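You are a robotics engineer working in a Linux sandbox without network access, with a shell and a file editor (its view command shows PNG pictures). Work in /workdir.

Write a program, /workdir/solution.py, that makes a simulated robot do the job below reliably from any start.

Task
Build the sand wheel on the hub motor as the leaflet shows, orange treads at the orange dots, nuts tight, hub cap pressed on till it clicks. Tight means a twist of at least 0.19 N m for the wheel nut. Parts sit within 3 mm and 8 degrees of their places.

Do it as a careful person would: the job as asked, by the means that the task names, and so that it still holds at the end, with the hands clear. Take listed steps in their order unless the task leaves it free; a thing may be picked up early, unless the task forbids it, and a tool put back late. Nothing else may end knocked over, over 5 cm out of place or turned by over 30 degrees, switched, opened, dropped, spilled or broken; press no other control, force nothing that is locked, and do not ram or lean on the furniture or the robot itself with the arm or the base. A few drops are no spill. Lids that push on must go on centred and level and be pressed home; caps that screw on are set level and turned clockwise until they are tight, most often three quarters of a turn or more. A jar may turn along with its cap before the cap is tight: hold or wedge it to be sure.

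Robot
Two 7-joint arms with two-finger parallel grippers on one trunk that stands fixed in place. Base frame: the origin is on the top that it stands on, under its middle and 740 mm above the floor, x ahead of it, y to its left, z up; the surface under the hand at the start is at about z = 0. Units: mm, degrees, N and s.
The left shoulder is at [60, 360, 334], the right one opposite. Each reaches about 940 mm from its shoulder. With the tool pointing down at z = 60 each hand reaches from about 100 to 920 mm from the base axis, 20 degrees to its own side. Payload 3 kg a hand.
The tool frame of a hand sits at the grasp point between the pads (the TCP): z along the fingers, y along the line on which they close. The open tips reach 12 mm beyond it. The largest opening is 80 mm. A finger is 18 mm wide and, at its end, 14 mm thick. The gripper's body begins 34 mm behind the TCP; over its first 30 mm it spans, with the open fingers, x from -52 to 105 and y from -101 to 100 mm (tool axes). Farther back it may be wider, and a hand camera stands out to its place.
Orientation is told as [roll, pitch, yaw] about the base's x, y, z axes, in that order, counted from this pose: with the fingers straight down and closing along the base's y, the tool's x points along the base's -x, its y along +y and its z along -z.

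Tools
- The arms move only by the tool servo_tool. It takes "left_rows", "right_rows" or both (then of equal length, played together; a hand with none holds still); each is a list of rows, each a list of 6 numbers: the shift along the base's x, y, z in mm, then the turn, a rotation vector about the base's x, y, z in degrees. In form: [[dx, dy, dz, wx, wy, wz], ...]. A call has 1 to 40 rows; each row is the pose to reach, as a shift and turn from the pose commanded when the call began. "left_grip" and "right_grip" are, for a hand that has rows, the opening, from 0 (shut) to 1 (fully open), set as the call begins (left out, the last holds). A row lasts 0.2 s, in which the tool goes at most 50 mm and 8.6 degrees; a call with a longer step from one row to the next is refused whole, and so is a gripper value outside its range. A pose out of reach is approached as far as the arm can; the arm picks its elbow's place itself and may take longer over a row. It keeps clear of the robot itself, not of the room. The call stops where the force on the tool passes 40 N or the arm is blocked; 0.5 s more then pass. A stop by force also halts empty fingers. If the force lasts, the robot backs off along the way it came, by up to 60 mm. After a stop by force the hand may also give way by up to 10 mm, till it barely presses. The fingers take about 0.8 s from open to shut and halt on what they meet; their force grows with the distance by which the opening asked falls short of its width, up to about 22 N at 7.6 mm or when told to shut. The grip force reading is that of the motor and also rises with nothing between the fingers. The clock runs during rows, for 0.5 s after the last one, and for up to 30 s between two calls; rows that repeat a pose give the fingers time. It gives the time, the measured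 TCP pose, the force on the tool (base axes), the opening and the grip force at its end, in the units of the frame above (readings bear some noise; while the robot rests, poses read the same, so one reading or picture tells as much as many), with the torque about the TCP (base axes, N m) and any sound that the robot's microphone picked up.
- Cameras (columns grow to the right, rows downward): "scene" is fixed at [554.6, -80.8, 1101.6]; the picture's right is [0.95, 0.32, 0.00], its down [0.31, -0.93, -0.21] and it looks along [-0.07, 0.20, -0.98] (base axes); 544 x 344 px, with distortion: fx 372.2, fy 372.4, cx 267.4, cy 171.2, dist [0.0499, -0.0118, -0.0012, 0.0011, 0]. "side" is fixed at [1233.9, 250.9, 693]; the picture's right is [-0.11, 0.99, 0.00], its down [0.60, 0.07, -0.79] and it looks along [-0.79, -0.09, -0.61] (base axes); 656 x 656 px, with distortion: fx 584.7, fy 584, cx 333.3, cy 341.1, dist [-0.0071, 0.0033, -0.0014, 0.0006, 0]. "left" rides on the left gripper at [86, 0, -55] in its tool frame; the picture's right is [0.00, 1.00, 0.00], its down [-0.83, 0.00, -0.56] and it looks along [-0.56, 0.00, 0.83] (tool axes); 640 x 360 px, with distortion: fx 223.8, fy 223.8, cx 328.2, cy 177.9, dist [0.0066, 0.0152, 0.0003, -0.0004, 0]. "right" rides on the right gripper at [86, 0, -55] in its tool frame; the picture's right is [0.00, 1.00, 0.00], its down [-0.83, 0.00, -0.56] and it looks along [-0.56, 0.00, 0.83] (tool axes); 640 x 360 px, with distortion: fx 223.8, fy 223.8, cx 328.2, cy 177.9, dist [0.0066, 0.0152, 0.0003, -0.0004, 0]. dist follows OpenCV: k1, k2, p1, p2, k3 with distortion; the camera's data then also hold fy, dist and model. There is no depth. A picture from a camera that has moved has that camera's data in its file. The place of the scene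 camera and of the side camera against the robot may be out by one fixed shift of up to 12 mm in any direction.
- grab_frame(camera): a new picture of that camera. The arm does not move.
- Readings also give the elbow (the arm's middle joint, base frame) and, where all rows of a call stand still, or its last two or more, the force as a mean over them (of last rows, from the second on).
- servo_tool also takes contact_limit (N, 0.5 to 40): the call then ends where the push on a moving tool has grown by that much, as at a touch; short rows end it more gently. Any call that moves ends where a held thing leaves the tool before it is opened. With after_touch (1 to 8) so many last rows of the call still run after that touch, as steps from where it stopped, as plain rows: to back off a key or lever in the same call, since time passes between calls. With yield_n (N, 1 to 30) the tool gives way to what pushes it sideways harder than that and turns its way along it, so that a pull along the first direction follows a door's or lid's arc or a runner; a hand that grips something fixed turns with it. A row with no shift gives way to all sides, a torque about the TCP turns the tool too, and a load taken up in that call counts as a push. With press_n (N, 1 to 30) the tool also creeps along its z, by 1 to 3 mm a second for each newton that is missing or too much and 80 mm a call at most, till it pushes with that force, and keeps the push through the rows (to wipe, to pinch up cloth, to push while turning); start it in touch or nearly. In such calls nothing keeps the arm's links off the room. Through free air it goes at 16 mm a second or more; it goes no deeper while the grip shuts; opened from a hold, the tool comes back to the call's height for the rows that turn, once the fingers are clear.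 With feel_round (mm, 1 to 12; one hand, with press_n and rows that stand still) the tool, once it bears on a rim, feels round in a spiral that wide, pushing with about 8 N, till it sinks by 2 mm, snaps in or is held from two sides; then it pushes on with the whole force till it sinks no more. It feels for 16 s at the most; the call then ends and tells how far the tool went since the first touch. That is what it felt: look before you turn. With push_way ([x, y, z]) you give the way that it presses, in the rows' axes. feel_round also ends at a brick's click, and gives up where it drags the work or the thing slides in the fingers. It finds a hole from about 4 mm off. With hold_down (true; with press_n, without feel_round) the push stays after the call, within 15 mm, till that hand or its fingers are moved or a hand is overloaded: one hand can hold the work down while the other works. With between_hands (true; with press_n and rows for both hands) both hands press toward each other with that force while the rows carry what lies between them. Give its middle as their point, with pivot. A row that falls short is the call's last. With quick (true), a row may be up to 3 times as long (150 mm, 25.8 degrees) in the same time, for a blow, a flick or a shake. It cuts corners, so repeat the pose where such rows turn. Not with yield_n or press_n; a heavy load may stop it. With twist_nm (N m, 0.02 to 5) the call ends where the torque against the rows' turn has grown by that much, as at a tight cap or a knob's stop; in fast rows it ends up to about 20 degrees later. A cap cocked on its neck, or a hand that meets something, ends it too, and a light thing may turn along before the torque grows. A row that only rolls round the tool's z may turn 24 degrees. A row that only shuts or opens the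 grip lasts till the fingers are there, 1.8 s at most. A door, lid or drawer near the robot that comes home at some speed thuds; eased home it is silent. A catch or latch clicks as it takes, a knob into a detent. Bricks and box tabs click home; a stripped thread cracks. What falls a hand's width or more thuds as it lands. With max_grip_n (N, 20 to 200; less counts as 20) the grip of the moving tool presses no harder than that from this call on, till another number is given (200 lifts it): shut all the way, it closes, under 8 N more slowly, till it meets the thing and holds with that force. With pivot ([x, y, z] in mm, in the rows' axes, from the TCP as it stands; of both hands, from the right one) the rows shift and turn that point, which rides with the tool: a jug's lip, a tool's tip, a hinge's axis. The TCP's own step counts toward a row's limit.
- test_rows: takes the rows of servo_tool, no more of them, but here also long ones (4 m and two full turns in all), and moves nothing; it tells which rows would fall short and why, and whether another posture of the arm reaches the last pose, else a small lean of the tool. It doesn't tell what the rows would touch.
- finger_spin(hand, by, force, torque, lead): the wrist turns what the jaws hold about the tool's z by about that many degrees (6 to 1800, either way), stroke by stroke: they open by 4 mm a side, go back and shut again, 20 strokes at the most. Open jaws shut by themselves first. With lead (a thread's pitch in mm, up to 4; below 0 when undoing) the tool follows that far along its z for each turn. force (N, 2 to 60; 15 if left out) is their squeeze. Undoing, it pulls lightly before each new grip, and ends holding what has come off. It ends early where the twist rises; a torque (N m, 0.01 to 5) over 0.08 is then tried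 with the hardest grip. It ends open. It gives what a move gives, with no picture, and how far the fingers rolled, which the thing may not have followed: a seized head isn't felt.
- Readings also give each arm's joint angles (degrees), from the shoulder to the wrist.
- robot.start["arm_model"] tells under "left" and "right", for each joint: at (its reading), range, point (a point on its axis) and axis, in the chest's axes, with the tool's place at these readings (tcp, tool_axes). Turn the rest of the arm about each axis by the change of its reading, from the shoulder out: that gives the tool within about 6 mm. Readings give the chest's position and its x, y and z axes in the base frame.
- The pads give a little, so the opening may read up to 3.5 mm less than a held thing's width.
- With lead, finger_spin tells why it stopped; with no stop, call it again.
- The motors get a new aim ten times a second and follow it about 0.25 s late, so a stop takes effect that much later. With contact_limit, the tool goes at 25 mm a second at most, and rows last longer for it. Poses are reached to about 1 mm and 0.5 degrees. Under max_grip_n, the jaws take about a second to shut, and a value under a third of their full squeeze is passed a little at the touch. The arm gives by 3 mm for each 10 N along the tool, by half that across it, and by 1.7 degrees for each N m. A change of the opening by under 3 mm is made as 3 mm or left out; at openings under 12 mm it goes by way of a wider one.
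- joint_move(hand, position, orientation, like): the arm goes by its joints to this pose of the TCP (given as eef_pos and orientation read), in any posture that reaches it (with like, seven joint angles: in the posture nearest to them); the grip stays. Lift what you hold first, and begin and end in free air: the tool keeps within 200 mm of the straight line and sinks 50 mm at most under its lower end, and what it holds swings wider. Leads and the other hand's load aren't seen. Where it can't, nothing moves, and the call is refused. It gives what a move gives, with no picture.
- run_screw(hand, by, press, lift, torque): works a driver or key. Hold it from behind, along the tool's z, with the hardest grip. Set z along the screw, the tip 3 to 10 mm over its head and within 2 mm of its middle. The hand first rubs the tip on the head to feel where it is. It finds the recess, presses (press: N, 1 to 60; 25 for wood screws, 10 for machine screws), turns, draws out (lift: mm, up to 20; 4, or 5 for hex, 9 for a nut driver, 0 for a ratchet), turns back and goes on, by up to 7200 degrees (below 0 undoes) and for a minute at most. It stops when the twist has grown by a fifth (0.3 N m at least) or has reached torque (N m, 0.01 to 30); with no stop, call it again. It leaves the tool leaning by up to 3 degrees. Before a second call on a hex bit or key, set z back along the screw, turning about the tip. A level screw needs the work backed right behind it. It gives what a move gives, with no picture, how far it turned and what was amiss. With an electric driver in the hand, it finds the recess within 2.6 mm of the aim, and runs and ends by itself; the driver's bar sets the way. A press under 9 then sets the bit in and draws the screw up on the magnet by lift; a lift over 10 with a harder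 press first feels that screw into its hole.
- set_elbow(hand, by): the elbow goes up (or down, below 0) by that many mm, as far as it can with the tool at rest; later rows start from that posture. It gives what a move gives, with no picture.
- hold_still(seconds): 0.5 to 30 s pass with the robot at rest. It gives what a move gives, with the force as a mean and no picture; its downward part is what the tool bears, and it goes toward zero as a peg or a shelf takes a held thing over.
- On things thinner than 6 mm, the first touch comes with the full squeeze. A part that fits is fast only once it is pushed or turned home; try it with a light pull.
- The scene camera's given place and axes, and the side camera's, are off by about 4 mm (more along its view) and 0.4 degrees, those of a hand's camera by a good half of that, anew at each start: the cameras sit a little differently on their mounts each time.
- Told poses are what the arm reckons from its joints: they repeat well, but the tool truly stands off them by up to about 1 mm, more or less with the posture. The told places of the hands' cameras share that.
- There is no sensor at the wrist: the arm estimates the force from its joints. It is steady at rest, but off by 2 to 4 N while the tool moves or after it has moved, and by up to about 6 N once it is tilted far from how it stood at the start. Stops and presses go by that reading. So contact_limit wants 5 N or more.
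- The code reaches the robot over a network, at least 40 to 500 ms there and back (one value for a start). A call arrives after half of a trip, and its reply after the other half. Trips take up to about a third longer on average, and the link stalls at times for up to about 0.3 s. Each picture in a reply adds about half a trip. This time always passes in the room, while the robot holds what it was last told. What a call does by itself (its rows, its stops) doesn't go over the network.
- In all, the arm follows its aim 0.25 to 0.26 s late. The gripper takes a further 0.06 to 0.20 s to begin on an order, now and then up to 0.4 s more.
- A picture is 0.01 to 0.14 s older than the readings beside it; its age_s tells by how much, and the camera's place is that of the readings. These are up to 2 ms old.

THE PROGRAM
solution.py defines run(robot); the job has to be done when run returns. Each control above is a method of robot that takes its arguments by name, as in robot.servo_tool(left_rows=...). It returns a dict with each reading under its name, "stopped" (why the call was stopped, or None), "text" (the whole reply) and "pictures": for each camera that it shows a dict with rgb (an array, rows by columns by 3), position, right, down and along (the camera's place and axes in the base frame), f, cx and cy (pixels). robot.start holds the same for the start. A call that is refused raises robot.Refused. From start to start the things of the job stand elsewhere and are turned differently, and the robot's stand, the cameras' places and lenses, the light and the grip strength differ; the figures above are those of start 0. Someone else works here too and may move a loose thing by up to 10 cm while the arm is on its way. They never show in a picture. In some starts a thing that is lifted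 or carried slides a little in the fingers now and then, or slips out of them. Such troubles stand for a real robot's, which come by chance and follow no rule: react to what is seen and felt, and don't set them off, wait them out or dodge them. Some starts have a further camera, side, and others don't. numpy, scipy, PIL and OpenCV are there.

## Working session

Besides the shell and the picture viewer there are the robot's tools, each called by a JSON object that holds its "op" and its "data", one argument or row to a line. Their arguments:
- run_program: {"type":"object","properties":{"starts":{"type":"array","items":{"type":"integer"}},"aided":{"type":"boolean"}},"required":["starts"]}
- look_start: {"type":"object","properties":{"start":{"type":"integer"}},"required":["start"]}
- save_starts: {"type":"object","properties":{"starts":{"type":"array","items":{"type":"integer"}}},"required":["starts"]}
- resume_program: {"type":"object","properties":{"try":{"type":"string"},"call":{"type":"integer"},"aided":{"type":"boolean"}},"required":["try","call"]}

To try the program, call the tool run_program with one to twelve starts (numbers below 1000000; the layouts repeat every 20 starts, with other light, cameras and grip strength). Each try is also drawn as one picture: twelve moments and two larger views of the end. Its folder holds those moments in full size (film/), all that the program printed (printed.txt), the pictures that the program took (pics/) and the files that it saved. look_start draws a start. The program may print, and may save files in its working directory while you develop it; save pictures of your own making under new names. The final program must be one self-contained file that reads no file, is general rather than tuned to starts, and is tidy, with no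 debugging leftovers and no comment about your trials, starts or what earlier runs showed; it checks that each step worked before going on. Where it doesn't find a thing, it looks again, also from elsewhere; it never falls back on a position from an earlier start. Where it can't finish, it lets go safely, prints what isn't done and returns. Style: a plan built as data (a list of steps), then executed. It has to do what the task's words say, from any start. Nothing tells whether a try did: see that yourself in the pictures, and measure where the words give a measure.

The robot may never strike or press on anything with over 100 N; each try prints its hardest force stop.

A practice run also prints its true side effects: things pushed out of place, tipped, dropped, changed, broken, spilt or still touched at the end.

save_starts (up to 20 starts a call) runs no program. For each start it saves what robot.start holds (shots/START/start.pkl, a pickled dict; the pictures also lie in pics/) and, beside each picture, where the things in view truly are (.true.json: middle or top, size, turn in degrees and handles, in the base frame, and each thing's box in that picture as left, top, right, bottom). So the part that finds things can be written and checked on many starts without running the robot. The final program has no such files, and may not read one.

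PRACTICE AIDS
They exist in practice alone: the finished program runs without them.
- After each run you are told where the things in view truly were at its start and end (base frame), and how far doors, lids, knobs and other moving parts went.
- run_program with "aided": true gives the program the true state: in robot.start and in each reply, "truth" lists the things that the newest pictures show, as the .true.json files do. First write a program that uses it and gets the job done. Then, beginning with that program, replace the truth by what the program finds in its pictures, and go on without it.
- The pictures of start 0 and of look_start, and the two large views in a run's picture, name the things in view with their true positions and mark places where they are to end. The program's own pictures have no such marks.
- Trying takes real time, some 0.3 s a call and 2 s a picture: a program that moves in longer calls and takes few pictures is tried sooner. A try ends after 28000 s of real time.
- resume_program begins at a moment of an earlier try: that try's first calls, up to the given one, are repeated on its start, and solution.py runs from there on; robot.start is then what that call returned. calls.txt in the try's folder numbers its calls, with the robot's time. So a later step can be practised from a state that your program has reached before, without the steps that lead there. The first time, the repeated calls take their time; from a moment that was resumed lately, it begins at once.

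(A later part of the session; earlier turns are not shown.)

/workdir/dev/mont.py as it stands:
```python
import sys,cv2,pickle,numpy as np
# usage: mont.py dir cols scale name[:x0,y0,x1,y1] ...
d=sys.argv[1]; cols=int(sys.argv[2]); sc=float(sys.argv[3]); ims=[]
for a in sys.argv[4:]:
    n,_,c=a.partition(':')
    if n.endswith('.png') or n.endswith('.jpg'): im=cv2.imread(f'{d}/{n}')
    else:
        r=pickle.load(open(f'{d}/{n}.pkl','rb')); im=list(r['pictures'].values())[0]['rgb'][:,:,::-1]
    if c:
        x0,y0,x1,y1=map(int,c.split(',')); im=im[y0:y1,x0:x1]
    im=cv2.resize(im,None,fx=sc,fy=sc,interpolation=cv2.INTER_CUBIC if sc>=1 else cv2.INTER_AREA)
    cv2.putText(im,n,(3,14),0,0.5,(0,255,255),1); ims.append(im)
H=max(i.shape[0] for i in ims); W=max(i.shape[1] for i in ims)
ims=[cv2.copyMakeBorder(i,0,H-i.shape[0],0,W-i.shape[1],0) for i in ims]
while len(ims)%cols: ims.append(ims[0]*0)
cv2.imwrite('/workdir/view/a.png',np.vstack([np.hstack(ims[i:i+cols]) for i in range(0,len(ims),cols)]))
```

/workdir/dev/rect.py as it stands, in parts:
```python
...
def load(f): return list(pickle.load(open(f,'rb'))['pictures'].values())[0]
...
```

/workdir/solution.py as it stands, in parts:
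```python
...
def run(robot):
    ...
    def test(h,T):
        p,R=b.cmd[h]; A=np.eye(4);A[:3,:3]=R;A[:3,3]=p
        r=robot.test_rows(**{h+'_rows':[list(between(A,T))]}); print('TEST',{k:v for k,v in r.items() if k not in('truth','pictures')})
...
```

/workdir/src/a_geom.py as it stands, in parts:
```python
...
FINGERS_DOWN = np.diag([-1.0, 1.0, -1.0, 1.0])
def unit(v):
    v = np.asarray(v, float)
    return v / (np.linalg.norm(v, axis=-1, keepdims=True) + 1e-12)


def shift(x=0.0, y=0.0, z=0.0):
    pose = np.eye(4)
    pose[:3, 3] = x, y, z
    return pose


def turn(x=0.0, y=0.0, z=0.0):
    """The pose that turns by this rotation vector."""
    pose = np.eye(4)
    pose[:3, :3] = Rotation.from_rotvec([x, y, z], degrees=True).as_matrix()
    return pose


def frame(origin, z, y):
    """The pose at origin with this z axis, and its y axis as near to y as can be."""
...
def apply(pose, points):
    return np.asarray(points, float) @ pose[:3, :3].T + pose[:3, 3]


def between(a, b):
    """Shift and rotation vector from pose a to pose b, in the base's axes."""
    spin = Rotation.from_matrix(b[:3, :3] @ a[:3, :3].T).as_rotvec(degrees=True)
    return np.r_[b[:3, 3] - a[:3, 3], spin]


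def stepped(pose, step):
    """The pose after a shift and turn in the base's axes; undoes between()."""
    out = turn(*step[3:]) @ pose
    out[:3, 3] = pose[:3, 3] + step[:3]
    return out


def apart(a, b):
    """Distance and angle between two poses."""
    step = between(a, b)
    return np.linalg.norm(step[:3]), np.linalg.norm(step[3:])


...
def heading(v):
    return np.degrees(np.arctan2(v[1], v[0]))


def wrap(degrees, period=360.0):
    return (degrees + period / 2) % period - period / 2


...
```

{"op": "run_program", "data": {
  "starts": [17]
}}

```text
start 17: the program ran to its end; ended at 37 s after 35 calls; force stops 0; side effects: none; picture: runs/005_start17/film.png
truly, at the start (base frame, mm): slotted rim middle [712.0, -38.0, 25.0], turned -160.0 degrees; orange tread middle [687.0, 89.0, 41.0], turned 90.0 degrees; black tread middle [770.0, 89.0, 41.0], turned 90.0 degrees; black tread middle [556.0, 65.0, 40.0], turned 137.0 degrees; orange tread middle [601.0, 230.0, 14.0], turned 71.0 degrees; black tread middle [799.0, 187.0, 40.0], turned 103.0 degrees; black tread middle [663.0, 211.0, 29.0], turned 69.0 degrees; orange tread middle [213.0, 89.0, 41.0], turned 90.0 degrees; black tread middle [296.0, 89.0, 41.0], turned 90.0 degrees; black tread middle [130.0, 89.0, 41.0], turned 90.0 degrees; outer rim middle [188.0, -38.0, 23.0], turned 165.0 degrees; wheel nut middle [318.0, 178.0, 23.0], turned -150.0 degrees; wheel nut middle [273.0, 216.0, 12.0], turned -81.0 degrees; wheel nut middle [166.0, 250.0, 12.0], turned 51.0 degrees; hub cap middle [80.0, 235.0, 12.0], turned 89.0 degrees; wheel leaflet middle [435.0, -274.0, 133.0], turned 178.0 degrees
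truly, at the end (base frame, mm): slotted rim middle [712.0, -38.0, 25.0], turned -160.0 degrees; orange tread middle [687.0, 89.0, 41.0], turned 90.0 degrees; black tread middle [770.0, 89.0, 41.0], turned 90.0 degrees; black tread middle [556.0, 65.0, 40.0], turned 137.0 degrees; orange tread middle [601.0, 230.0, 14.0], turned 71.0 degrees; black tread middle [799.0, 187.0, 40.0], turned 103.0 degrees; black tread middle [663.0, 211.0, 29.0], turned 69.0 degrees; orange tread middle [213.0, 89.0, 41.0], turned 90.0 degrees; black tread middle [296.0, 89.0, 41.0], turned 90.0 degrees; black tread middle [130.0, 89.0, 41.0], turned 90.0 degrees; outer rim middle [188.0, -38.0, 23.0], turned 165.0 degrees; wheel nut middle [318.0, 178.0, 23.0], turned -150.0 degrees; wheel nut middle [273.0, 216.0, 12.0], turned -81.0 degrees; wheel nut middle [166.0, 250.0, 12.0], turned 51.0 degrees; hub cap middle [80.0, 235.0, 12.0], turned 89.0 degrees; hub motor middle [450.0, 10.0, 71.0], turned 180.0 degrees
.2, -12.0] [2.6, -2.2, 0.9]
right [520.   9. 311.] [520.6, 8.4, 311.2] [19.5, 1.7, 12.8, 127.2, 62.0, 42.2, -12.5] [0.7, -5.3, 2.8]
t: 13.9
left_eef_pos: [520.1, 21.0, 299.0]
left_orientation: [0.1, -45.1, -90.0]
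left_ft_force: [2.8, 1.6, -2.5]
left_moment: [-0.28, 0.12, -0.17]
left_finger_gap: 52.1
left_finger_force: 0.0
left_joint angles: [33.1, 0.4, -3.8, 130.1, 63.2, 43.8, -106.6]
left_elbow: [133.9, 318.0, 648.8]
right_eef_pos: [520.6, 8.4, 311.2]
right_orientation: [45.0, 0.0, -0.1]
right_ft_force: [0.7, -5.3, 2.8]
right_moment: [0.35, 0.24, 0.23]
right_finger_gap: 39.7
right_finger_force: 0.1
right_joint angles: [19.5, 1.7, 12.8, 127.2, 62.0, 42.2, -12.5]
right_elbow: [138.2, -313.0, 648.1]
right joints allow a turn about the tool's z of: [130.0, -190.0]
chest position: [0.1, 0.1, 334.1]
chest axes: [[1.0, 0.0, 0.0], [0.0, 1.0, 0.0], [0.0, 0.0, 1.0]]
right [520. -83. 403.] [519.8, -83.3, 402.2] [13.5, -11.5, 6.4, 128.7, 53.2, 57.9, -7.8] [1.3, 0.9, -0.9]
left [520.  91. 371.] [519.8, 91.9, 370.5] [28.1, -10.2, -7.8, 131.7, 53.0, 53.7, -100.9] [2.2, -2.0, -0.9]
TEST {'stopped': None, 'text': 'left hand would fall short: row 1 (row 1: joint 5, 6 at its end (1 is at the shoulder); short by 2.0 mm and 3.0 degrees; another posture of the arm reaches the last pose)', 'left hand would fall short': 'row 1 (row 1: joint 5, 6 at its end (1 is at the shoulder); short by 2.0 mm and 3.0 degrees; another posture of the arm reaches the last pose)'}
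TEST {'stopped': None, 'text': 'every row is in reach', 'every row is in reach': ''}
right [ 520. -110.  330.] [520.1, -110.1, 330.5] [10.7, 3.4, -4.7, 137.6, 95.0, 86.5, -51.3] [2.2, -0.6, 2.6]
left [520.  80. 330.] [519.0, 79.4, 330.4] [127.4, -84.2, -96.6, 109.6, -163.6, -32.5, -101.7] [3.3, -1.1, -0.4]
left [520.  20. 330.] [519.1, 19.3, 331.5] [135.6, -81.2, -100.3, 107.6, -151.5, -28.9, -112.3] [2.4, -0.9, -0.5]
TEST {'stopped': None, 'text': 'every row is in reach', 'every row is in reach': ''}
right [520. -30. 330.] [519.6, -29.6, 329.8] [16.0, 5.7, 0.9, 134.3, 103.0, 79.2, -51.3] [3.5, -3.5, 0.6]
right [520. -10. 330.] [519.7, -10.1, 329.7] [17.3, 6.7, 2.2, 133.1, 104.9, 77.4, -51.4] [4.6, -2.5, 0.6]
right [520.   0. 330.] [519.7, 0.5, 329.4] [17.9, 7.3, 2.8, 132.3, 105.7, 76.6, -51.5] [2.7, -2.2, -0.5]
right [520.  10. 330.] [519.3, 10.1, 329.2] [18.5, 7.7, 3.5, 131.7, 106.7, 75.6, -51.6] [4.4, -3.0, -1.1]
right [520.  20. 330.] [520.0, 19.8, 329.2] [19.1, 8.3, 4.1, 130.8, 107.5, 74.8, -51.6] [2.7, -3.4, 0.4]
```

```bash
cd /workdir; head -c 3000 runs/005_start17/printed.txt; python3 dev/mont.py runs/005_start17 2 1.25 s2:0,0,640,360 s4:0,0,640,360 r0 r2 r3 l2
```

```text
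[[  0.     1.     0.   520.  ]
 [  0.71   0.    -0.71  20.  ]
 [ -0.71   0.    -0.71 300.  ]
 [  0.     0.     0.     1.  ]] [[ -1.    -0.     0.   520.  ]
 [ -0.     0.71   0.71   9.39]
 [ -0.     0.71  -0.71 310.61]
 [  0.     0.     0.     1.  ]]
TEST {'stopped': None, 'text': 'every row is in reach', 'every row is in reach': ''}
TEST {'stopped': None, 'text': 'every row is in reach', 'every row is in reach': ''}
right [520. -83. 403.] [519.9, -82.8, 401.7] [13.7, -11.6, 6.4, 129.0, 53.6, 57.3, -8.0] [1.1, -0.8, -0.4]
left [520.  91. 371.] [520.3, 90.3, 371.2] [28.8, -10.1, -8.3, 131.6, 53.0, 53.6, -101.1] [3.7, -0.9, 0.7]
left [520.  20. 300.] [520.5, 20.3, 299.6] [33.1, 0.4, -3.8, 129.9, 62.9, 43.7, -106.4] [2.0, -1.1, -0.1]
TEST {'stopped': None, 'text': 'every row is in reach', 'every row is in reach': ''}
right [520. -33. 353.] [519.7, -32.3, 352.4] [16.9, -4.9, 10.0, 128.8, 57.8, 49.1, -10.0] [4.0, -2.4, 0.9]
right [520. -19. 339.] [519.7, -19.3, 338.3] [17.8, -2.9, 11.0, 128.6, 59.1, 46.7, -10.8] [1.3, -3.5, 0.2]
right [520. -12. 332.] [519.1, -11.7, 331.3] [18.3, -1.8, 11.5, 128.4, 59.9, 45.5, -11.2] [2.1, -1.7, 3.0]
right [520.  -5. 325.] [519.9, -4.6, 324.5] [18.7, -0.6, 12.0, 127.9, 60.4, 44.3, -11.5] [1.2, -1.8, 1.0]
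right [520.   2. 318.] [519.6, 1.9, 317.1] [19.1, 0.5, 12.4, 127.7, 61.1, 43.2, -12.0] [2.6, -2.2, 0.9]
right [520.   9. 311.] [520.6, 8.4, 311.2] [19.5, 1.7, 12.8, 127.2, 62.0, 42.2, -12.5] [0.7, -5.3, 2.8]
t: 13.9
left_eef_pos: [520.1, 21.0, 299.0]
left_orientation: [0.1, -45.1, -90.0]
left_ft_force: [2.8, 1.6, -2.5]
left_moment: [-0.28, 0.12, -0.17]
left_finger_gap: 52.1
left_finger_force: 0.0
left_joint angles: [33.1, 0.4, -3.8, 130.1, 63.2, 43.8, -106.6]
left_elbow: [133.9, 318.0, 648.8]
right_eef_pos: [520.6, 8.4, 311.2]
right_orientation: [45.0, 0.0, -0.1]
right_ft_force: [0.7, -5.3, 2.8]
right_moment: [0.35, 0.24, 0.23]
right_finger_gap: 39.7
right_finger_force: 0.1
right_joint angles: [19.5, 1.7, 12.8, 127.2, 62.0, 42.2, -12.5]
right_elbow: [138.2, -313.0, 648.1]
right joints allow a turn about the tool's z of: [130.0, -190.0]
chest position: [0.1, 0.1, 334.1]
chest axes: [[1.0, 0.0, 0.0], [0.0, 1.0, 0.0], [0.0, 0.0, 1.0]]
right [520. -83. 403.] [519.8, -83.3, 402.2] [13.5, -11.5, 6.4, 128.7, 53.2, 57.9, -7.8] [1.3, 0.9, -0.9]
left [520.  91. 371.] [519.8, 91.9, 370.5] [28.1, -10.2, -7.8, 131.7, 53.0, 53.7, -100.9] [2.2, -2.0, -0.9]
TEST {'stopped': None, 'text': 'left hand would fall short: row 1 (row 1: joint 5, 6 at its end (1 is at the shoulder); short by 2.0 mm and 3.0 degrees; another posture of the arm reaches the last pose)', 'left hand would fall short': 'row 1 (row 1: joint 5, 6 at its end (1 is at the shoulder); short by 2.0 mm and 3.0 degrees; another posture of the arm reaches the last pose)'}
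TEST {'stopped': None, 'text': 'every row is in reach', 'every row is in reach': ''}
right [ 520. -110.  330.] [520.1, -110.1, 330.5] [10.7, 3.4, -4.7, 137.6, 95.0, 86.5, -51.3] [2.2, -0.6, 2.6]
left [520.  
```

View /workdir/view/a.png

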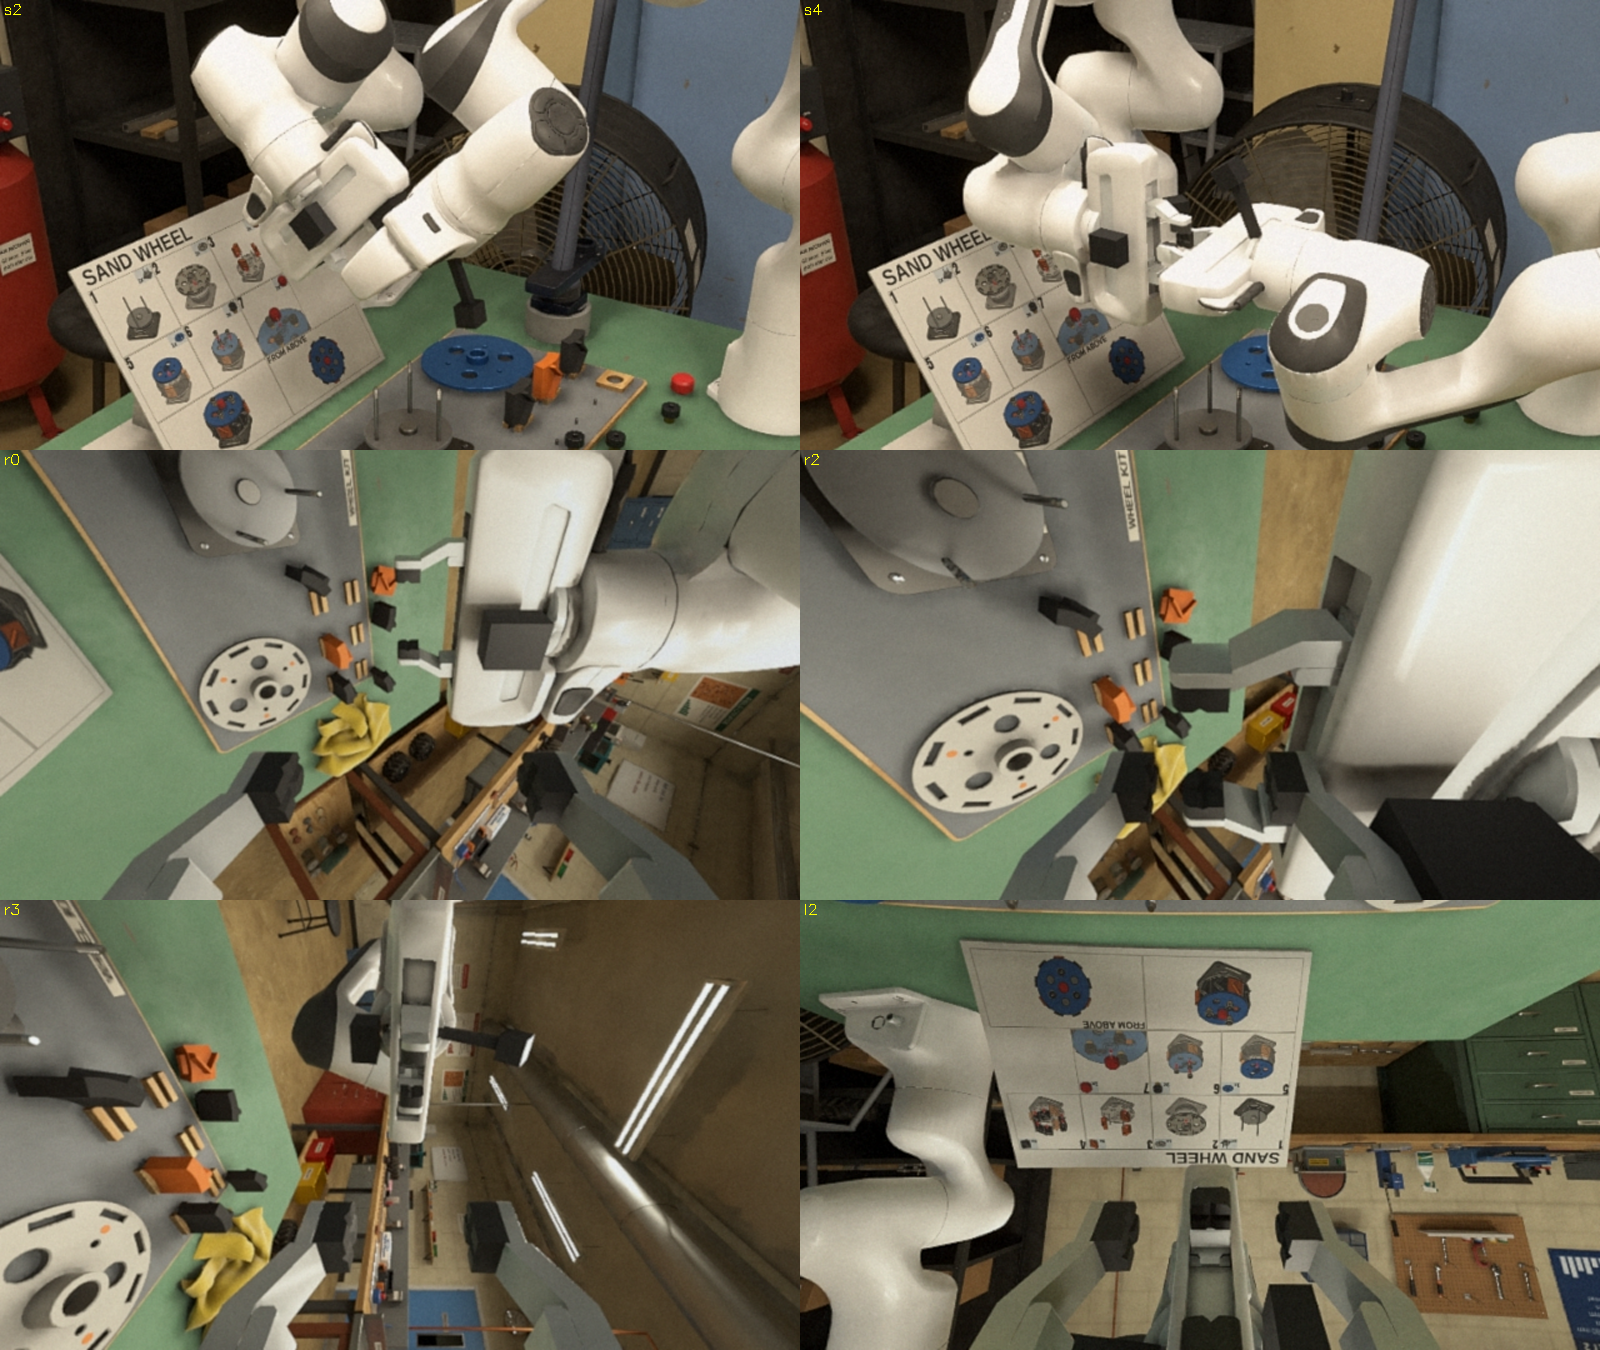

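```bash
cd /workdir
cat > src/e_arm.py <<'EOF'


# ---------------------------------------------------------------- arms

class Trouble(Exception):
    """A step did not work; the text says what was seen or felt."""


class Kinematics:
    """One arm's joints, worked out for many poses at once, with the elbow kept up."""

    def __init__(self, start, side):
        model = start["arm_model"][side]
        chest = shift(*start["chest position"])
        chest[:3, :3] = np.transpose(start["chest axes"])
        tool = shift(*model["tcp"])
        tool[:3, :3] = np.transpose(model["tool_axes"])
        self.tool = frame(apply(chest, tool[:3, 3]), (chest @ tool)[:3, 2], (chest @ tool)[:3, 1])
        self.points = apply(chest, model["point"])
        self.axes = unit(np.array(model["axis"]) @ chest[:3, :3].T)
        self.at = np.array(model["at"], float)
        self.low, self.high = np.array(model["range"], float).T
        self.shoulder = self.points[0]

    def forward(self, joints):
        """Tool poses, and each joint's point and axis."""
        joints = np.atleast_2d(joints)
        n = len(joints)
        spin, offset = np.tile(np.eye(3), (n, 1, 1)), np.zeros((n, 3))
        points, axes = np.zeros((n, 7, 3)), np.zeros((n, 7, 3))
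        for j in range(7):
            axes[:, j] = spin @ self.axes[j]
            points[:, j] = spin @ self.points[j] + offset
            spin = spin @ Rotation.from_rotvec(
                np.outer(joints[:, j] - self.at[j], self.axes[j]), degrees=True).as_matrix()
            offset = points[:, j] - spin @ self.points[j]
        poses = np.tile(np.eye(4), (n, 1, 1))
        poses[:, :3, :3] = spin @ self.tool[:3, :3]
        poses[:, :3, 3] = spin @ self.tool[:3, 3] + offset
        return poses, points, axes

    def solve(self, poses):
        """Joint angles for tool poses, and the degrees left to the nearest joint's end."""
        poses = np.asarray(poses).reshape(-1, 4, 4)
        joints = np.tile(self.at, (len(poses), 1))
        joints[:, [2, 4]] = 0
        wrist = poses[:, :3, 3] - 200 * poses[:, :3, 2] - self.shoulder
        bearing = np.degrees(np.arctan2(wrist[:, 1], wrist[:, 0]))
        first = heading(self.tool[:3, 3] - self.shoulder)
        joints[:, 0] += wrap(bearing - first) * np.sign(self.axes[0, 2])
        now, _, axes = self.forward(joints)
        quat = Rotation.from_matrix(now[:, :3, :3].transpose(0, 2, 1) @ poses[:, :3, :3]).as_quat()
        sense = np.sign(np.sum(axes[:, 6] * now[:, :3, 2], 1))
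        joints[:, 6] += sense * 2 * np.degrees(np.arctan2(quat[:, 2], quat[:, 3]))
        free = [0, 1, 3, 4, 5, 6]
        for _ in range(25):
            now, points, axes = self.forward(joints)
            spin = Rotation.from_matrix(poses[:, :3, :3] @ now[:, :3, :3].transpose(0, 2, 1))
            error = np.c_[(poses[:, :3, 3] - now[:, :3, 3]) / 300, spin.as_rotvec()]
            lever = np.cross(axes, now[:, None, :3, 3] - points) / 300
            slope = np.concatenate([lever, axes], 2)[:, free]
            step = np.linalg.solve(slope @ slope.transpose(0, 2, 1) + 1e-3 * np.eye(6),
                                   slope @ error[..., None])[..., 0]
            step *= np.minimum(1, 0.35 / (np.abs(step).max(1, keepdims=True) + 1e-9))
            joints[:, free] += np.degrees(step)
        middle = (self.low + self.high) / 2
        joints = middle + wrap(joints - middle)
        margin = np.minimum(joints - self.low, self.high - joints).min(1)
        return joints, np.where(np.abs(error).max(1) < 0.004, margin, -180.0)


class Hand:
    """One arm with its gripper and camera."""

    def __init__(self, robot, side):
        self.robot, self.side = robot, side
        self.arm = Kinematics(robot.start, side)
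        self.mount = Mount()
        self.read(robot.start)
        self.aim = self.pose

    def read(self, reply):
        side = self.side
        self.reply = reply
        self.pose = shift(*reply[side + "_eef_pos"])
        told = Rotation.from_euler("xyz", reply[side + "_orientation"], degrees=True)
        self.pose[:3, :3] = told.as_matrix() @ FINGERS_DOWN[:3, :3]
        self.joints = np.array(reply[side + "_joint angles"], float)
        self.force = np.array(reply[side + "_ft_force"], float)
        self.gap = reply[side + "_finger_gap"]

    def play(self, poses, gap=None, **options):
        """Run through these poses, one a row. Tells why it was stopped, if it was."""
        if gap is not None:
            options[self.side + "_grip"] = float(np.clip(gap / 80, 0, 1))
        for first in range(0, len(poses), 40):
            part = poses[first:first + 40]
            rows = [between(self.aim, pose).tolist() for pose in part]
            self.read(self.robot.servo_tool(**{self.side + "_rows": rows}, **options))
            far, turned = apart(self.pose, part[-1])
            lost = self.reply["stopped"] or "press_n" in options or far > 6 or turned > 3
            self.aim = self.pose if lost else part[-1]
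            if self.reply["stopped"]:
                return self.reply["stopped"]
        return None

    def line(self, start, goal, pace=45.0):
        """Rows along a straight way, of at most pace mm each."""
        far, turned = apart(start, goal)
        n = int(max(1, np.ceil(far / pace), np.ceil(turned / 8)))
        return [stepped(start, between(start, goal) * (i + 1) / n) for i in range(n)]

    def sweep(self, start, goal):
        """Rows along a straight way that turn the hand the way round that its joints allow."""
        joints, margin = self.arm.solve([start, goal])
        if apart(start, goal)[1] < 20 or margin.min() < -90:
            return self.line(start, goal)
        parts = np.linspace(0, 1, 241)
        way = self.arm.forward(joints[0] + np.outer(parts, joints[1] - joints[0]))[0]
        way[:, :3, 3] = start[:3, 3] + np.outer(parts, goal[:3, 3] - start[:3, 3])
        way[0], way[-1] = start, goal
        rows = [start]
        for before, pose in zip(way, way[1:]):
            far, turned = apart(rows[-1], pose)
            if far > 45 or turned > 8.2:
                rows.append(before)
        return rows[1:] + [goal]

    def go(self, *goals, gap=None):
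        """Through free air, by way of these poses."""
        rows = []
        for start, goal in zip((self.aim,) + goals, goals):
            rows += self.sweep(start, goal)
        stop = self.play(rows + rows[-1:], gap)
        if stop or apart(self.pose, goals[-1])[0] > 8:
            raise Trouble(f"the {self.side} hand did not get to {goals[-1][:3, 3].round()}: {stop}")

    def look(self):
        picture = self.robot.grab_frame(camera=self.side)["pictures"][self.side]
        return View(picture, self.mount, self.pose, self.gap)
EOF
cat > src/c_view.py <<'EOF'


# ---------------------------------------------------------------- pictures

class Mount:
    """How a camera really sits, as a pose from where it is told to be."""

    def __init__(self):
        self.error = np.eye(4)


class View:
    """A picture without distortion, with its camera's pose."""

    def __init__(self, picture, mount, tool=None, gap=None):
        self.f, self.centre = picture["f"], np.array([picture["cx"], picture["cy"]])
        lens = np.array([[self.f, 0, picture["cx"]], [0, self.f, picture["cy"]], [0, 0, 1]])
        real = lens.copy()
        real[1, 1] = picture.get("fy", self.f)
        self.size = picture["rgb"].shape[1::-1]
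        maps = cv2.initUndistortRectifyMap(real, np.array(picture.get("dist", np.zeros(5)), float),
                                           None, lens, self.size, cv2.CV_32FC1)
        self.rgb = cv2.remap(picture["rgb"], *maps, cv2.INTER_CUBIC, borderMode=cv2.BORDER_REPLICATE)
        self.told = frame(picture["position"], picture["along"], picture["down"])
        self.mount, self.tool, self.gap = mount, tool, gap
EOF
cat > dev/build.sh <<'EOF'
#!/bin/bash
# build.sh [test.py] : solution.py = library (+ a dev run())
cd /workdir; cat src/[a-y]_*.py > dev/lib.py
if [ -n "$1" ]; then cat dev/lib.py dev/devtools.py $1 > solution.py; else cat dev/lib.py src/z_*.py > solution.py; fi
EOF
chmod +x dev/build.sh
cat > dev/devtools.py <<'EOF'

import pickle, time
def keep(hand,name):
    r=hand.robot.grab_frame(camera=hand.side)
    pickle.dump(dict(pictures=r['pictures'],tool=hand.pose,gap=hand.gap,side=hand.side,truth=r.get('truth')),open(name+'.pkl','wb'))
def at(x,y,z,yaw=0,pitch=0): return shift(x,y,z)@turn(z=yaw)@turn(y=pitch)@FINGERS_DOWN
EOF
dev/build.sh /dev/null; python3 - <<'EOF'
exec(open('/workdir/solution.py').read())
s=pickle.load(open('shots/0/start.pkl','rb'))
L=Kinematics(s,'left');R=Kinematics(s,'right')
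np.set_printoptions(precision=0,suppress=True,linewidth=150)
t=time.time();print(L.solve([at(538,297,297)]),R.solve([at(555,-74,340)]),time.time()-t)
for nm,A in(('L',L),('R',R)):
  for p in [(866,189,14),(810,155,60),(788,-101,35),(73,232,15),(138,247,15),(33,172,15),(166,250,15),(130,89,60),(188,-38,30),(450,10,120)]:
    P=[at(*p,yaw) for yaw in range(-180,180,45)]
    q,m=A.solve(P); print(nm,p,m,q[np.argmax(m)])
EOF
```

```text
(array([[  8.,  -9.,   0., 134.,   0.,  55.,   8.]]), array([40.])) (array([[ 30.,   4.,   0., 113.,  -0.,  64.,  30.]]), array([61.])) 0.014591217041015625
L (866, 189, 14) [-180. -180. -180. -180. -180. -180. -180. -180.] [  12.   81.    0.   33.   -0.   66. -168.]
L (810, 155, 60) [35. 35. 35. 35. 35. 35. 14. -1.] [ 15.  64.   0.  58.   0.  58. -75.]
L (788, -101, 35) [-180. -180. -180. -180. -180. -180. -180. -180.] [  32.   73.    0.   44.   -0.   62. -148.]
L (73, 232, 15) [-17. -17. -17. -17. -17. -17. -17. -17.] [ 84.  30.   0. 191.   0. -41. 129.]
L (138, 247, 15) [-16. -16. -16. -16. -16. -16. -16. -16.] [ 55.  28.   0. 190.   0. -38. 100.]
L (33, 172, 15) [-11. -11. -11. -11. -11. -11. -11. -11.] [ 98.  19.   0. 185.   0. -23.  98.]
L (166, 250, 15) [-15. -15. -15. -15. -15. -15. -15. -15.] [ 46.  24.   0. 189.   0. -33.  91.]
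L (130, 89, 60) [-2. -2. -2. -2. -2. -2. -2. -2.] [ 75.   2.   0. 176.  -0.   2. 120.]
L (188, -38, 30) [23. 23. 23. 24. 24.  2. 11. 24.] [ 72.  20.   0. 150.  -0.   9.  72.]
L (450, 10, 120) [ 41.  41.  41.  41.  41.  32. -13.  26.] [ 42.  16.   0. 133.   0.  31.  42.]
R (866, 189, 14) [-180. -180. -180. -180. -180. -180. -180. -180.] [  34.   87.    0.   19.    0.   72. -146.]
R (810, 155, 60) [-180. -180. -180. -180. -180. -180. -180. -180.] [  34.   84.    0.   19.    0.   75. -146.]
R (788, -101, 35) [34.  4.  9. 34. 34. 34. 34. 34.] [  20.   65.    0.   59.    0.   55. -115.]
R (73, 232, 15) [ 59.  59.  28. -15.  30.  59.  59.  59.] [ 89.  38.   0. 115.   0.  26.  44.]
R (138, 247, 15) [58. 58. 22. -9. 36. 58. 58. 58.] [  83.   41.    0.  111.    0.   28. -142.]
R (33, 172, 15) [ 46.  46.  32. -13.  26.  46.  46.  46.] [ 93.  32.   0. 128.  -0.  19.  48.]
R (166, 250, 15) [58. 58. 19. -6. 39. 58. 58. 58.] [  80.   41.    0.  109.    0.   29. -145.]
R (130, 89, 60) [29. 29. 20. -7. 29. 29. 29. 29.] [ 81.  18.   0. 145.  -0.  17.  36.]
R (188, -38, 30) [11. 11.  7.  6. 11. 11. 11. 11.] [ 68.  15.   0. 163.  -0.   2.  23.]
R (450, 10, 120) [ 44.  28. -15.  30.  44.  44.  44.  44.] [ 43.  18.   0. 130.  -0.  32.  44.]
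```

```bash
cd /workdir; cat > dev/t1.py <<'EOF'
def run(robot):
    L,R=Hand(robot,'left'),Hand(robot,'right')
    R.go(at(450,-330,420))
    k=0
    for x,y,z,yaw,p in [(720,230,250,-90,10),(720,0,250,-90,34),(500,0,250,-90,34),(280,0,250,-90,34),(300,200,250,-90,10),(500,230,250,-90,10)]:
        T=at(x,y,z,yaw,p); print(L.arm.solve(T)); L.go(T); print(L.joints); keep(L,f'sv{k}'); k+=1
    L.go(at(330,250,200,-170,0)); keep(L,'base')
    L.go(at(450,480,350))
    R.go(at(450,-100,350),at(250,100,250,90))
    keep(R,'r0')
    for p in [(33,172,15),(43,138,15),(73,232,15),(138,247,15),(130,89,60),(188,-38,30)]:
        for yaw in (-90,0,90,180):
            rows=R.sweep(R.aim,at(p[0],p[1],150,yaw))[2::3]+[at(p[0],p[1],150,yaw),at(*p,yaw)]
            r=robot.test_rows(right_rows=[between(R.aim,x).tolist() for x in rows]); print(p,yaw,len(rows),r['text'][:200])
    # settling
    T=at(450,10,200,0)
    R.go(T)
    for i in range(4):
        e=between(R.pose,T); print('err',e.round(2),R.force)
        R.play([stepped(R.aim,e)]*2)
    T=at(450,10,170,30)
    R.go(T)
    for i in range(4):
        e=between(R.pose,T); print('err',e.round(2),R.force)
        R.play([R.aim]*2)
    for i in range(4):
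        e=between(R.pose,T); print('err',e.round(2),R.force)
        R.play([stepped(R.aim,e)]*2)
EOF
dev/build.sh dev/t1.py
```

```text
(no output)
```

{"op": "run_program", "data": {
  "starts": [3]
}}

```text
start 3: the program crashed; ended at 8 s after 4 calls; force stops 0; side effects: none; picture: runs/006_start3/film.png
truly, at the start (base frame, mm): slotted rim middle [712.0, -38.0, 25.0], turned -160.0 degrees; orange tread middle [687.0, 89.0, 41.0], turned 90.0 degrees; black tread middle [770.0, 89.0, 41.0], turned 90.0 degrees; black tread middle [556.0, 39.0, 40.0], turned -177.0 degrees; orange tread middle [599.0, 212.0, 29.0], turned 114.0 degrees; black tread middle [866.0, 189.0, 15.0], turned 99.0 degrees; black tread middle [655.0, 225.0, 14.0], turned -124.0 degrees; orange tread middle [213.0, 89.0, 41.0], turned 90.0 degrees; black tread middle [322.0, 43.0, 40.0], turned 19.0 degrees; black tread middle [130.0, 89.0, 41.0], turned 90.0 degrees; outer rim middle [188.0, -38.0, 23.0], turned 165.0 degrees; wheel nut middle [302.0, 181.0, 23.0], turned -135.0 degrees; wheel nut middle [277.0, 128.0, 23.0], turned 157.0 degrees; wheel nut middle [218.0, 252.0, 12.0], turned 61.0 degrees; hub cap middle [138.0, 247.0, 12.0], turned -103.0 degrees; hub motor middle [450.0, 10.0, 71.0], turned 180.0 degrees
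truly, at the end (base frame, mm): slotted rim middle [712.0, -38.0, 25.0], turned -160.0 degrees; orange tread middle [687.0, 89.0, 41.0], turned 90.0 degrees; black tread middle [770.0, 89.0, 41.0], turned 90.0 degrees; black tread middle [556.0, 39.0, 40.0], turned -177.0 degrees; orange tread middle [599.0, 212.0, 29.0], turned 114.0 degrees; black tread middle [866.0, 189.0, 15.0], turned 99.0 degrees; black tread middle [655.0, 225.0, 14.0], turned -124.0 degrees; orange tread middle [213.0, 89.0, 41.0], turned 90.0 degrees; black tread middle [322.0, 43.0, 40.0], turned 19.0 degrees; black tread middle [130.0, 89.0, 41.0], turned 90.0 degrees; outer rim middle [188.0, -38.0, 23.0], turned 165.0 degrees; wheel nut middle [302.0, 181.0, 23.0], turned -135.0 degrees; wheel nut middle [277.0, 128.0, 23.0], turned 157.0 degrees; wheel nut middle [218.0, 252.0, 12.0], turned 61.0 degrees; hub cap middle [138.0, 247.0, 12.0], turned -103.0 degrees; duster middle [940.0, 106.0, 17.0], its own corners [[972.0, 78.0, 1.0], [849.0, 43.0, 4.0], [850.0, 72.0, 1.0], [983.0, 211.0, 1.0]], 32% lying open
(array([[ 13.47867717,  27.32479853,   0.        ,  92.30346499,
        -10.90924058,  63.14100685, -71.34145536]]), array([71.67520147]))
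[  5.1  27.8  10.   91.9 -16.   64.2 -68.4]
(array([[ 36.76872012,  70.77983789,   0.        ,  18.94462751,
        -27.87962661, 109.53579579, -58.06363999]]), array([-180.]))
Traceback (most recent call last):
  File "solution.py", line 265, in run
    T=at(x,y,z,yaw,p); print(L.arm.solve(T)); L.go(T); print(L.joints); keep(L,f'sv{k}'); k+=1
                                              ~~~~^^^
  File "solution.py", line 249, in go
    raise Trouble(f"the {self.side} hand did not get to {goals[-1][:3, 3].round()}: {stop}")
<run_path>.Trouble: the left hand did not get to [720.   0. 250.]: None
```

```bash
cd /workdir; sed -i 's/(720,0,250,-90,34),(500,0,250,-90,34),(280,0,250,-90,34)/(700,20,250,-180,20),(500,0,250,-90,30),(280,20,250,-90,25)/' dev/t1.py; dev/build.sh dev/t1.py; python3 - <<'EOF'
exec(open('/workdir/solution.py').read())
s=pickle.load(open('shots/3/start.pkl','rb'))
L=Kinematics(s,'left');R=Kinematics(s,'right')
print(L.solve([at(*a) for a in [(700,20,250,-180,20),(500,0,250,-90,30),(280,20,250,-90,25),(300,200,250,-90,10),(500,230,250,-90,10),(330,250,200,-170,0)]])[1])
EOF
```

```text
[69.22388936 72.65580632 38.62148578  7.98434028 34.76685492  0.65455907]
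```

{"op": "run_program", "data": {
  "starts": [3]
}}

```text
start 3: the program ran to its end; ended at 51 s after 56 calls; force stops 0; side effects: none; picture: runs/007_start3/film.png
truly, at the start (base frame, mm): slotted rim middle [712.0, -38.0, 25.0], turned -160.0 degrees; orange tread middle [687.0, 89.0, 41.0], turned 90.0 degrees; black tread middle [770.0, 89.0, 41.0], turned 90.0 degrees; black tread middle [556.0, 39.0, 40.0], turned -177.0 degrees; orange tread middle [599.0, 212.0, 29.0], turned 114.0 degrees; black tread middle [866.0, 189.0, 15.0], turned 99.0 degrees; black tread middle [655.0, 225.0, 14.0], turned -124.0 degrees; orange tread middle [213.0, 89.0, 41.0], turned 90.0 degrees; black tread middle [322.0, 43.0, 40.0], turned 19.0 degrees; black tread middle [130.0, 89.0, 41.0], turned 90.0 degrees; outer rim middle [188.0, -38.0, 23.0], turned 165.0 degrees; wheel nut middle [302.0, 181.0, 23.0], turned -135.0 degrees; wheel nut middle [277.0, 128.0, 23.0], turned 157.0 degrees; wheel nut middle [218.0, 252.0, 12.0], turned 61.0 degrees; hub cap middle [138.0, 247.0, 12.0], turned -103.0 degrees; hub motor middle [450.0, 10.0, 71.0], turned 180.0 degrees
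truly, at the end (base frame, mm): slotted rim middle [712.0, -38.0, 25.0], turned -160.0 degrees; orange tread middle [687.0, 89.0, 41.0], turned 90.0 degrees; black tread middle [770.0, 89.0, 41.0], turned 90.0 degrees; black tread middle [556.0, 39.0, 40.0], turned -177.0 degrees; orange tread middle [599.0, 212.0, 29.0], turned 114.0 degrees; black tread middle [866.0, 189.0, 15.0], turned 99.0 degrees; black tread middle [655.0, 225.0, 14.0], turned -124.0 degrees; orange tread middle [213.0, 89.0, 41.0], turned 90.0 degrees; black tread middle [322.0, 43.0, 40.0], turned 19.0 degrees; black tread middle [130.0, 89.0, 41.0], turned 90.0 degrees; outer rim middle [188.0, -38.0, 23.0], turned 165.0 degrees; wheel nut middle [302.0, 181.0, 23.0], turned -135.0 degrees; wheel nut middle [277.0, 128.0, 23.0], turned 157.0 degrees; wheel nut middle [218.0, 252.0, 12.0], turned 61.0 degrees; hub cap middle [138.0, 247.0, 12.0], turned -103.0 degrees; hub motor middle [450.0, 10.0, 71.0], turned 180.0 degrees
e arm would meet the other arm; short by 26.0 mm and 10.0 degrees; no clear posture reaches the last pose from here)
(73, 232, 15) 90 4 right hand would fall short: row 2, 3, 4 (row 2: the arm would meet the other arm; short by 90.0 mm and 0.0 degrees; no clear posture reaches the last pose from here; it does with the tool turned by [
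(73, 232, 15) 180 6 right hand would fall short: row 3, 4, 5, 6 (row 3: the arm would meet the other arm; short by 38.0 mm and 14.0 degrees; no clear posture reaches the last pose from here)
(138, 247, 15) -90 10 right hand would fall short: row 5, 6, 7, 8, 9, 10 (row 5: the arm would meet the other arm; short by 11.0 mm and 9.0 degrees; no clear posture reaches the last pose from here)
(138, 247, 15) 0 6 right hand would fall short: row 2, 3, 4, 5, 6 (row 2: the arm would meet the other arm; short by 11.0 mm and 5.0 degrees; no clear posture reaches the last pose from here)
(138, 247, 15) 90 3 right hand would fall short: row 2, 3 (row 2: the arm would meet the other arm; short by 55.0 mm and 0.0 degrees; no clear posture reaches the last pose from here; it does with the tool turned by [21.
(138, 247, 15) 180 6 right hand would fall short: row 3, 4, 5, 6 (row 3: the arm would meet the other arm; short by 10.0 mm and 4.0 degrees; no clear posture reaches the last pose from here)
(130, 89, 60) -90 10 right hand would fall short: row 8, 9, 10 (row 8: the arm would meet the robot's body; short by 2.0 mm and 26.0 degrees; another posture of the arm reaches the last pose)
(130, 89, 60) 0 6 every row is in reach
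(130, 89, 60) 90 3 every row is in reach
(130, 89, 60) 180 6 every row is in reach
(188, -38, 30) -90 10 every row is in reach
(188, -38, 30) 0 6 every row is in reach
(188, -38, 30) 90 3 every row is in reach
(188, -38, 30) 180 6 every row is in reach
err [-0.7 -0.2 -0.2  0.1 -0.2  0.1] [-1.4  1.1 -0.1]
err [ 0.7  0.2  0.8 -0.2  0.3  0.1] [-1.2  1.4 -0.5]
err [ 0.1 -0.2 -0.5 -0.  -0.1  0.1] [-1.3  0.6  0.3]
err [-0.1 -0.3  0.4  0.1 -0.1  0.1] [-1.2  0.8  0. ]
err [ 0.   -0.1  -0.2  -0.14  0.04 -0.  ] [-1.8 -0.9  0.1]
err [-0.1   0.   -0.2  -0.14  0.04  0.1 ] [-1.6 -0.9  0.1]
err [-0.1   0.   -0.2  -0.14  0.04  0.1 ] [-1.6 -0.9  0.1]
err [-0.1   0.   -0.2  -0.14  0.04  0.1 ] [-1.8 -0.9  0.1]
err [-0.1   0.   -0.2  -0.14  0.04  0.1 ] [-1.7 -0.9  0. ]
err [-0.1   0.   -0.2  -0.14  0.04  0.1 ] [-1.8 -0.9  0.1]
err [ 0.2   0.1   0.8   0.27 -0.07 -0.2 ] [-1.7  0.6 -0.6]
err [-0.1   0.   -0.3   0.27 -0.07 -0.2 ] [-1.9  1.  -0.9]
```

```bash
cd /workdir; grep -E "^\((33|43|73)" runs/007_start3/printed.txt | cut -c1-230; python3 dev/mont.py runs/007_start3 2 1.2 sv0 sv1 sv3 sv4 base r0
```

```text
(33, 172, 15) -90 10 right hand would fall short: row 5, 6, 7, 8, 9, 10 (row 5: the arm would meet the other arm; short by 29.0 mm and 21.0 degrees; no clear posture reaches the last pose from here; it does with the tool 
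(33, 172, 15) 0 6 right hand would fall short: row 3, 4, 5, 6 (row 3: the arm would meet the other arm; short by 44.0 mm and 16.0 degrees; no clear posture reaches the last pose from here; it does with the tool turned 
(33, 172, 15) 90 4 right hand would fall short: row 2, 3, 4 (row 2: the arm would meet the other arm; short by 14.0 mm and 0.0 degrees; another posture of the arm reaches the last pose)
(33, 172, 15) 180 6 right hand would fall short: row 3, 4, 5, 6 (row 3: the arm would meet the other arm; short by 27.0 mm and 10.0 degrees; no clear posture reaches the last pose from here; it does with the tool turned 
(43, 138, 15) -90 10 right hand would fall short: row 8, 9, 10 (row 8: the arm would meet the robot's body; short by 7.0 mm and 83.0 degrees; another posture of the arm reaches the last pose)
(43, 138, 15) 0 6 right hand would fall short: row 4, 6 (row 4: the arm would meet the robot's body; short by 16.0 mm and 6.0 degrees; another posture of the arm reaches the last pose)
(43, 138, 15) 90 4 right hand would fall short: row 2 (row 2: the arm would meet the robot's body; short by 10.0 mm and 0.0 degrees; another posture of the arm reaches the last pose)
(43, 138, 15) 180 6 every row is in reach
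(73, 232, 15) -90 10 right hand would fall short: row 4, 5, 6, 7, 8, 9, 10 (row 4: the arm would meet the other arm; short by 3.0 mm and 2.0 degrees; no clear posture reaches the last pose from here)
(73, 232, 15) 0 6 right hand would fall short: row 2, 3, 4, 5, 6 (row 2: the arm would meet the other arm; short by 26.0 mm and 10.0 degrees; no clear posture reaches the last pose from here)
(73, 232, 15) 90 4 right hand would fall short: row 2, 3, 4 (row 2: the arm would meet the other arm; short by 90.0 mm and 0.0 degrees; no clear posture reaches the last pose from here; it does with the tool turned by [
(73, 232, 15) 180 6 right hand would fall short: row 3, 4, 5, 6 (row 3: the arm would meet the other arm; short by 38.0 mm and 14.0 degrees; no clear posture reaches the last pose from here)
```

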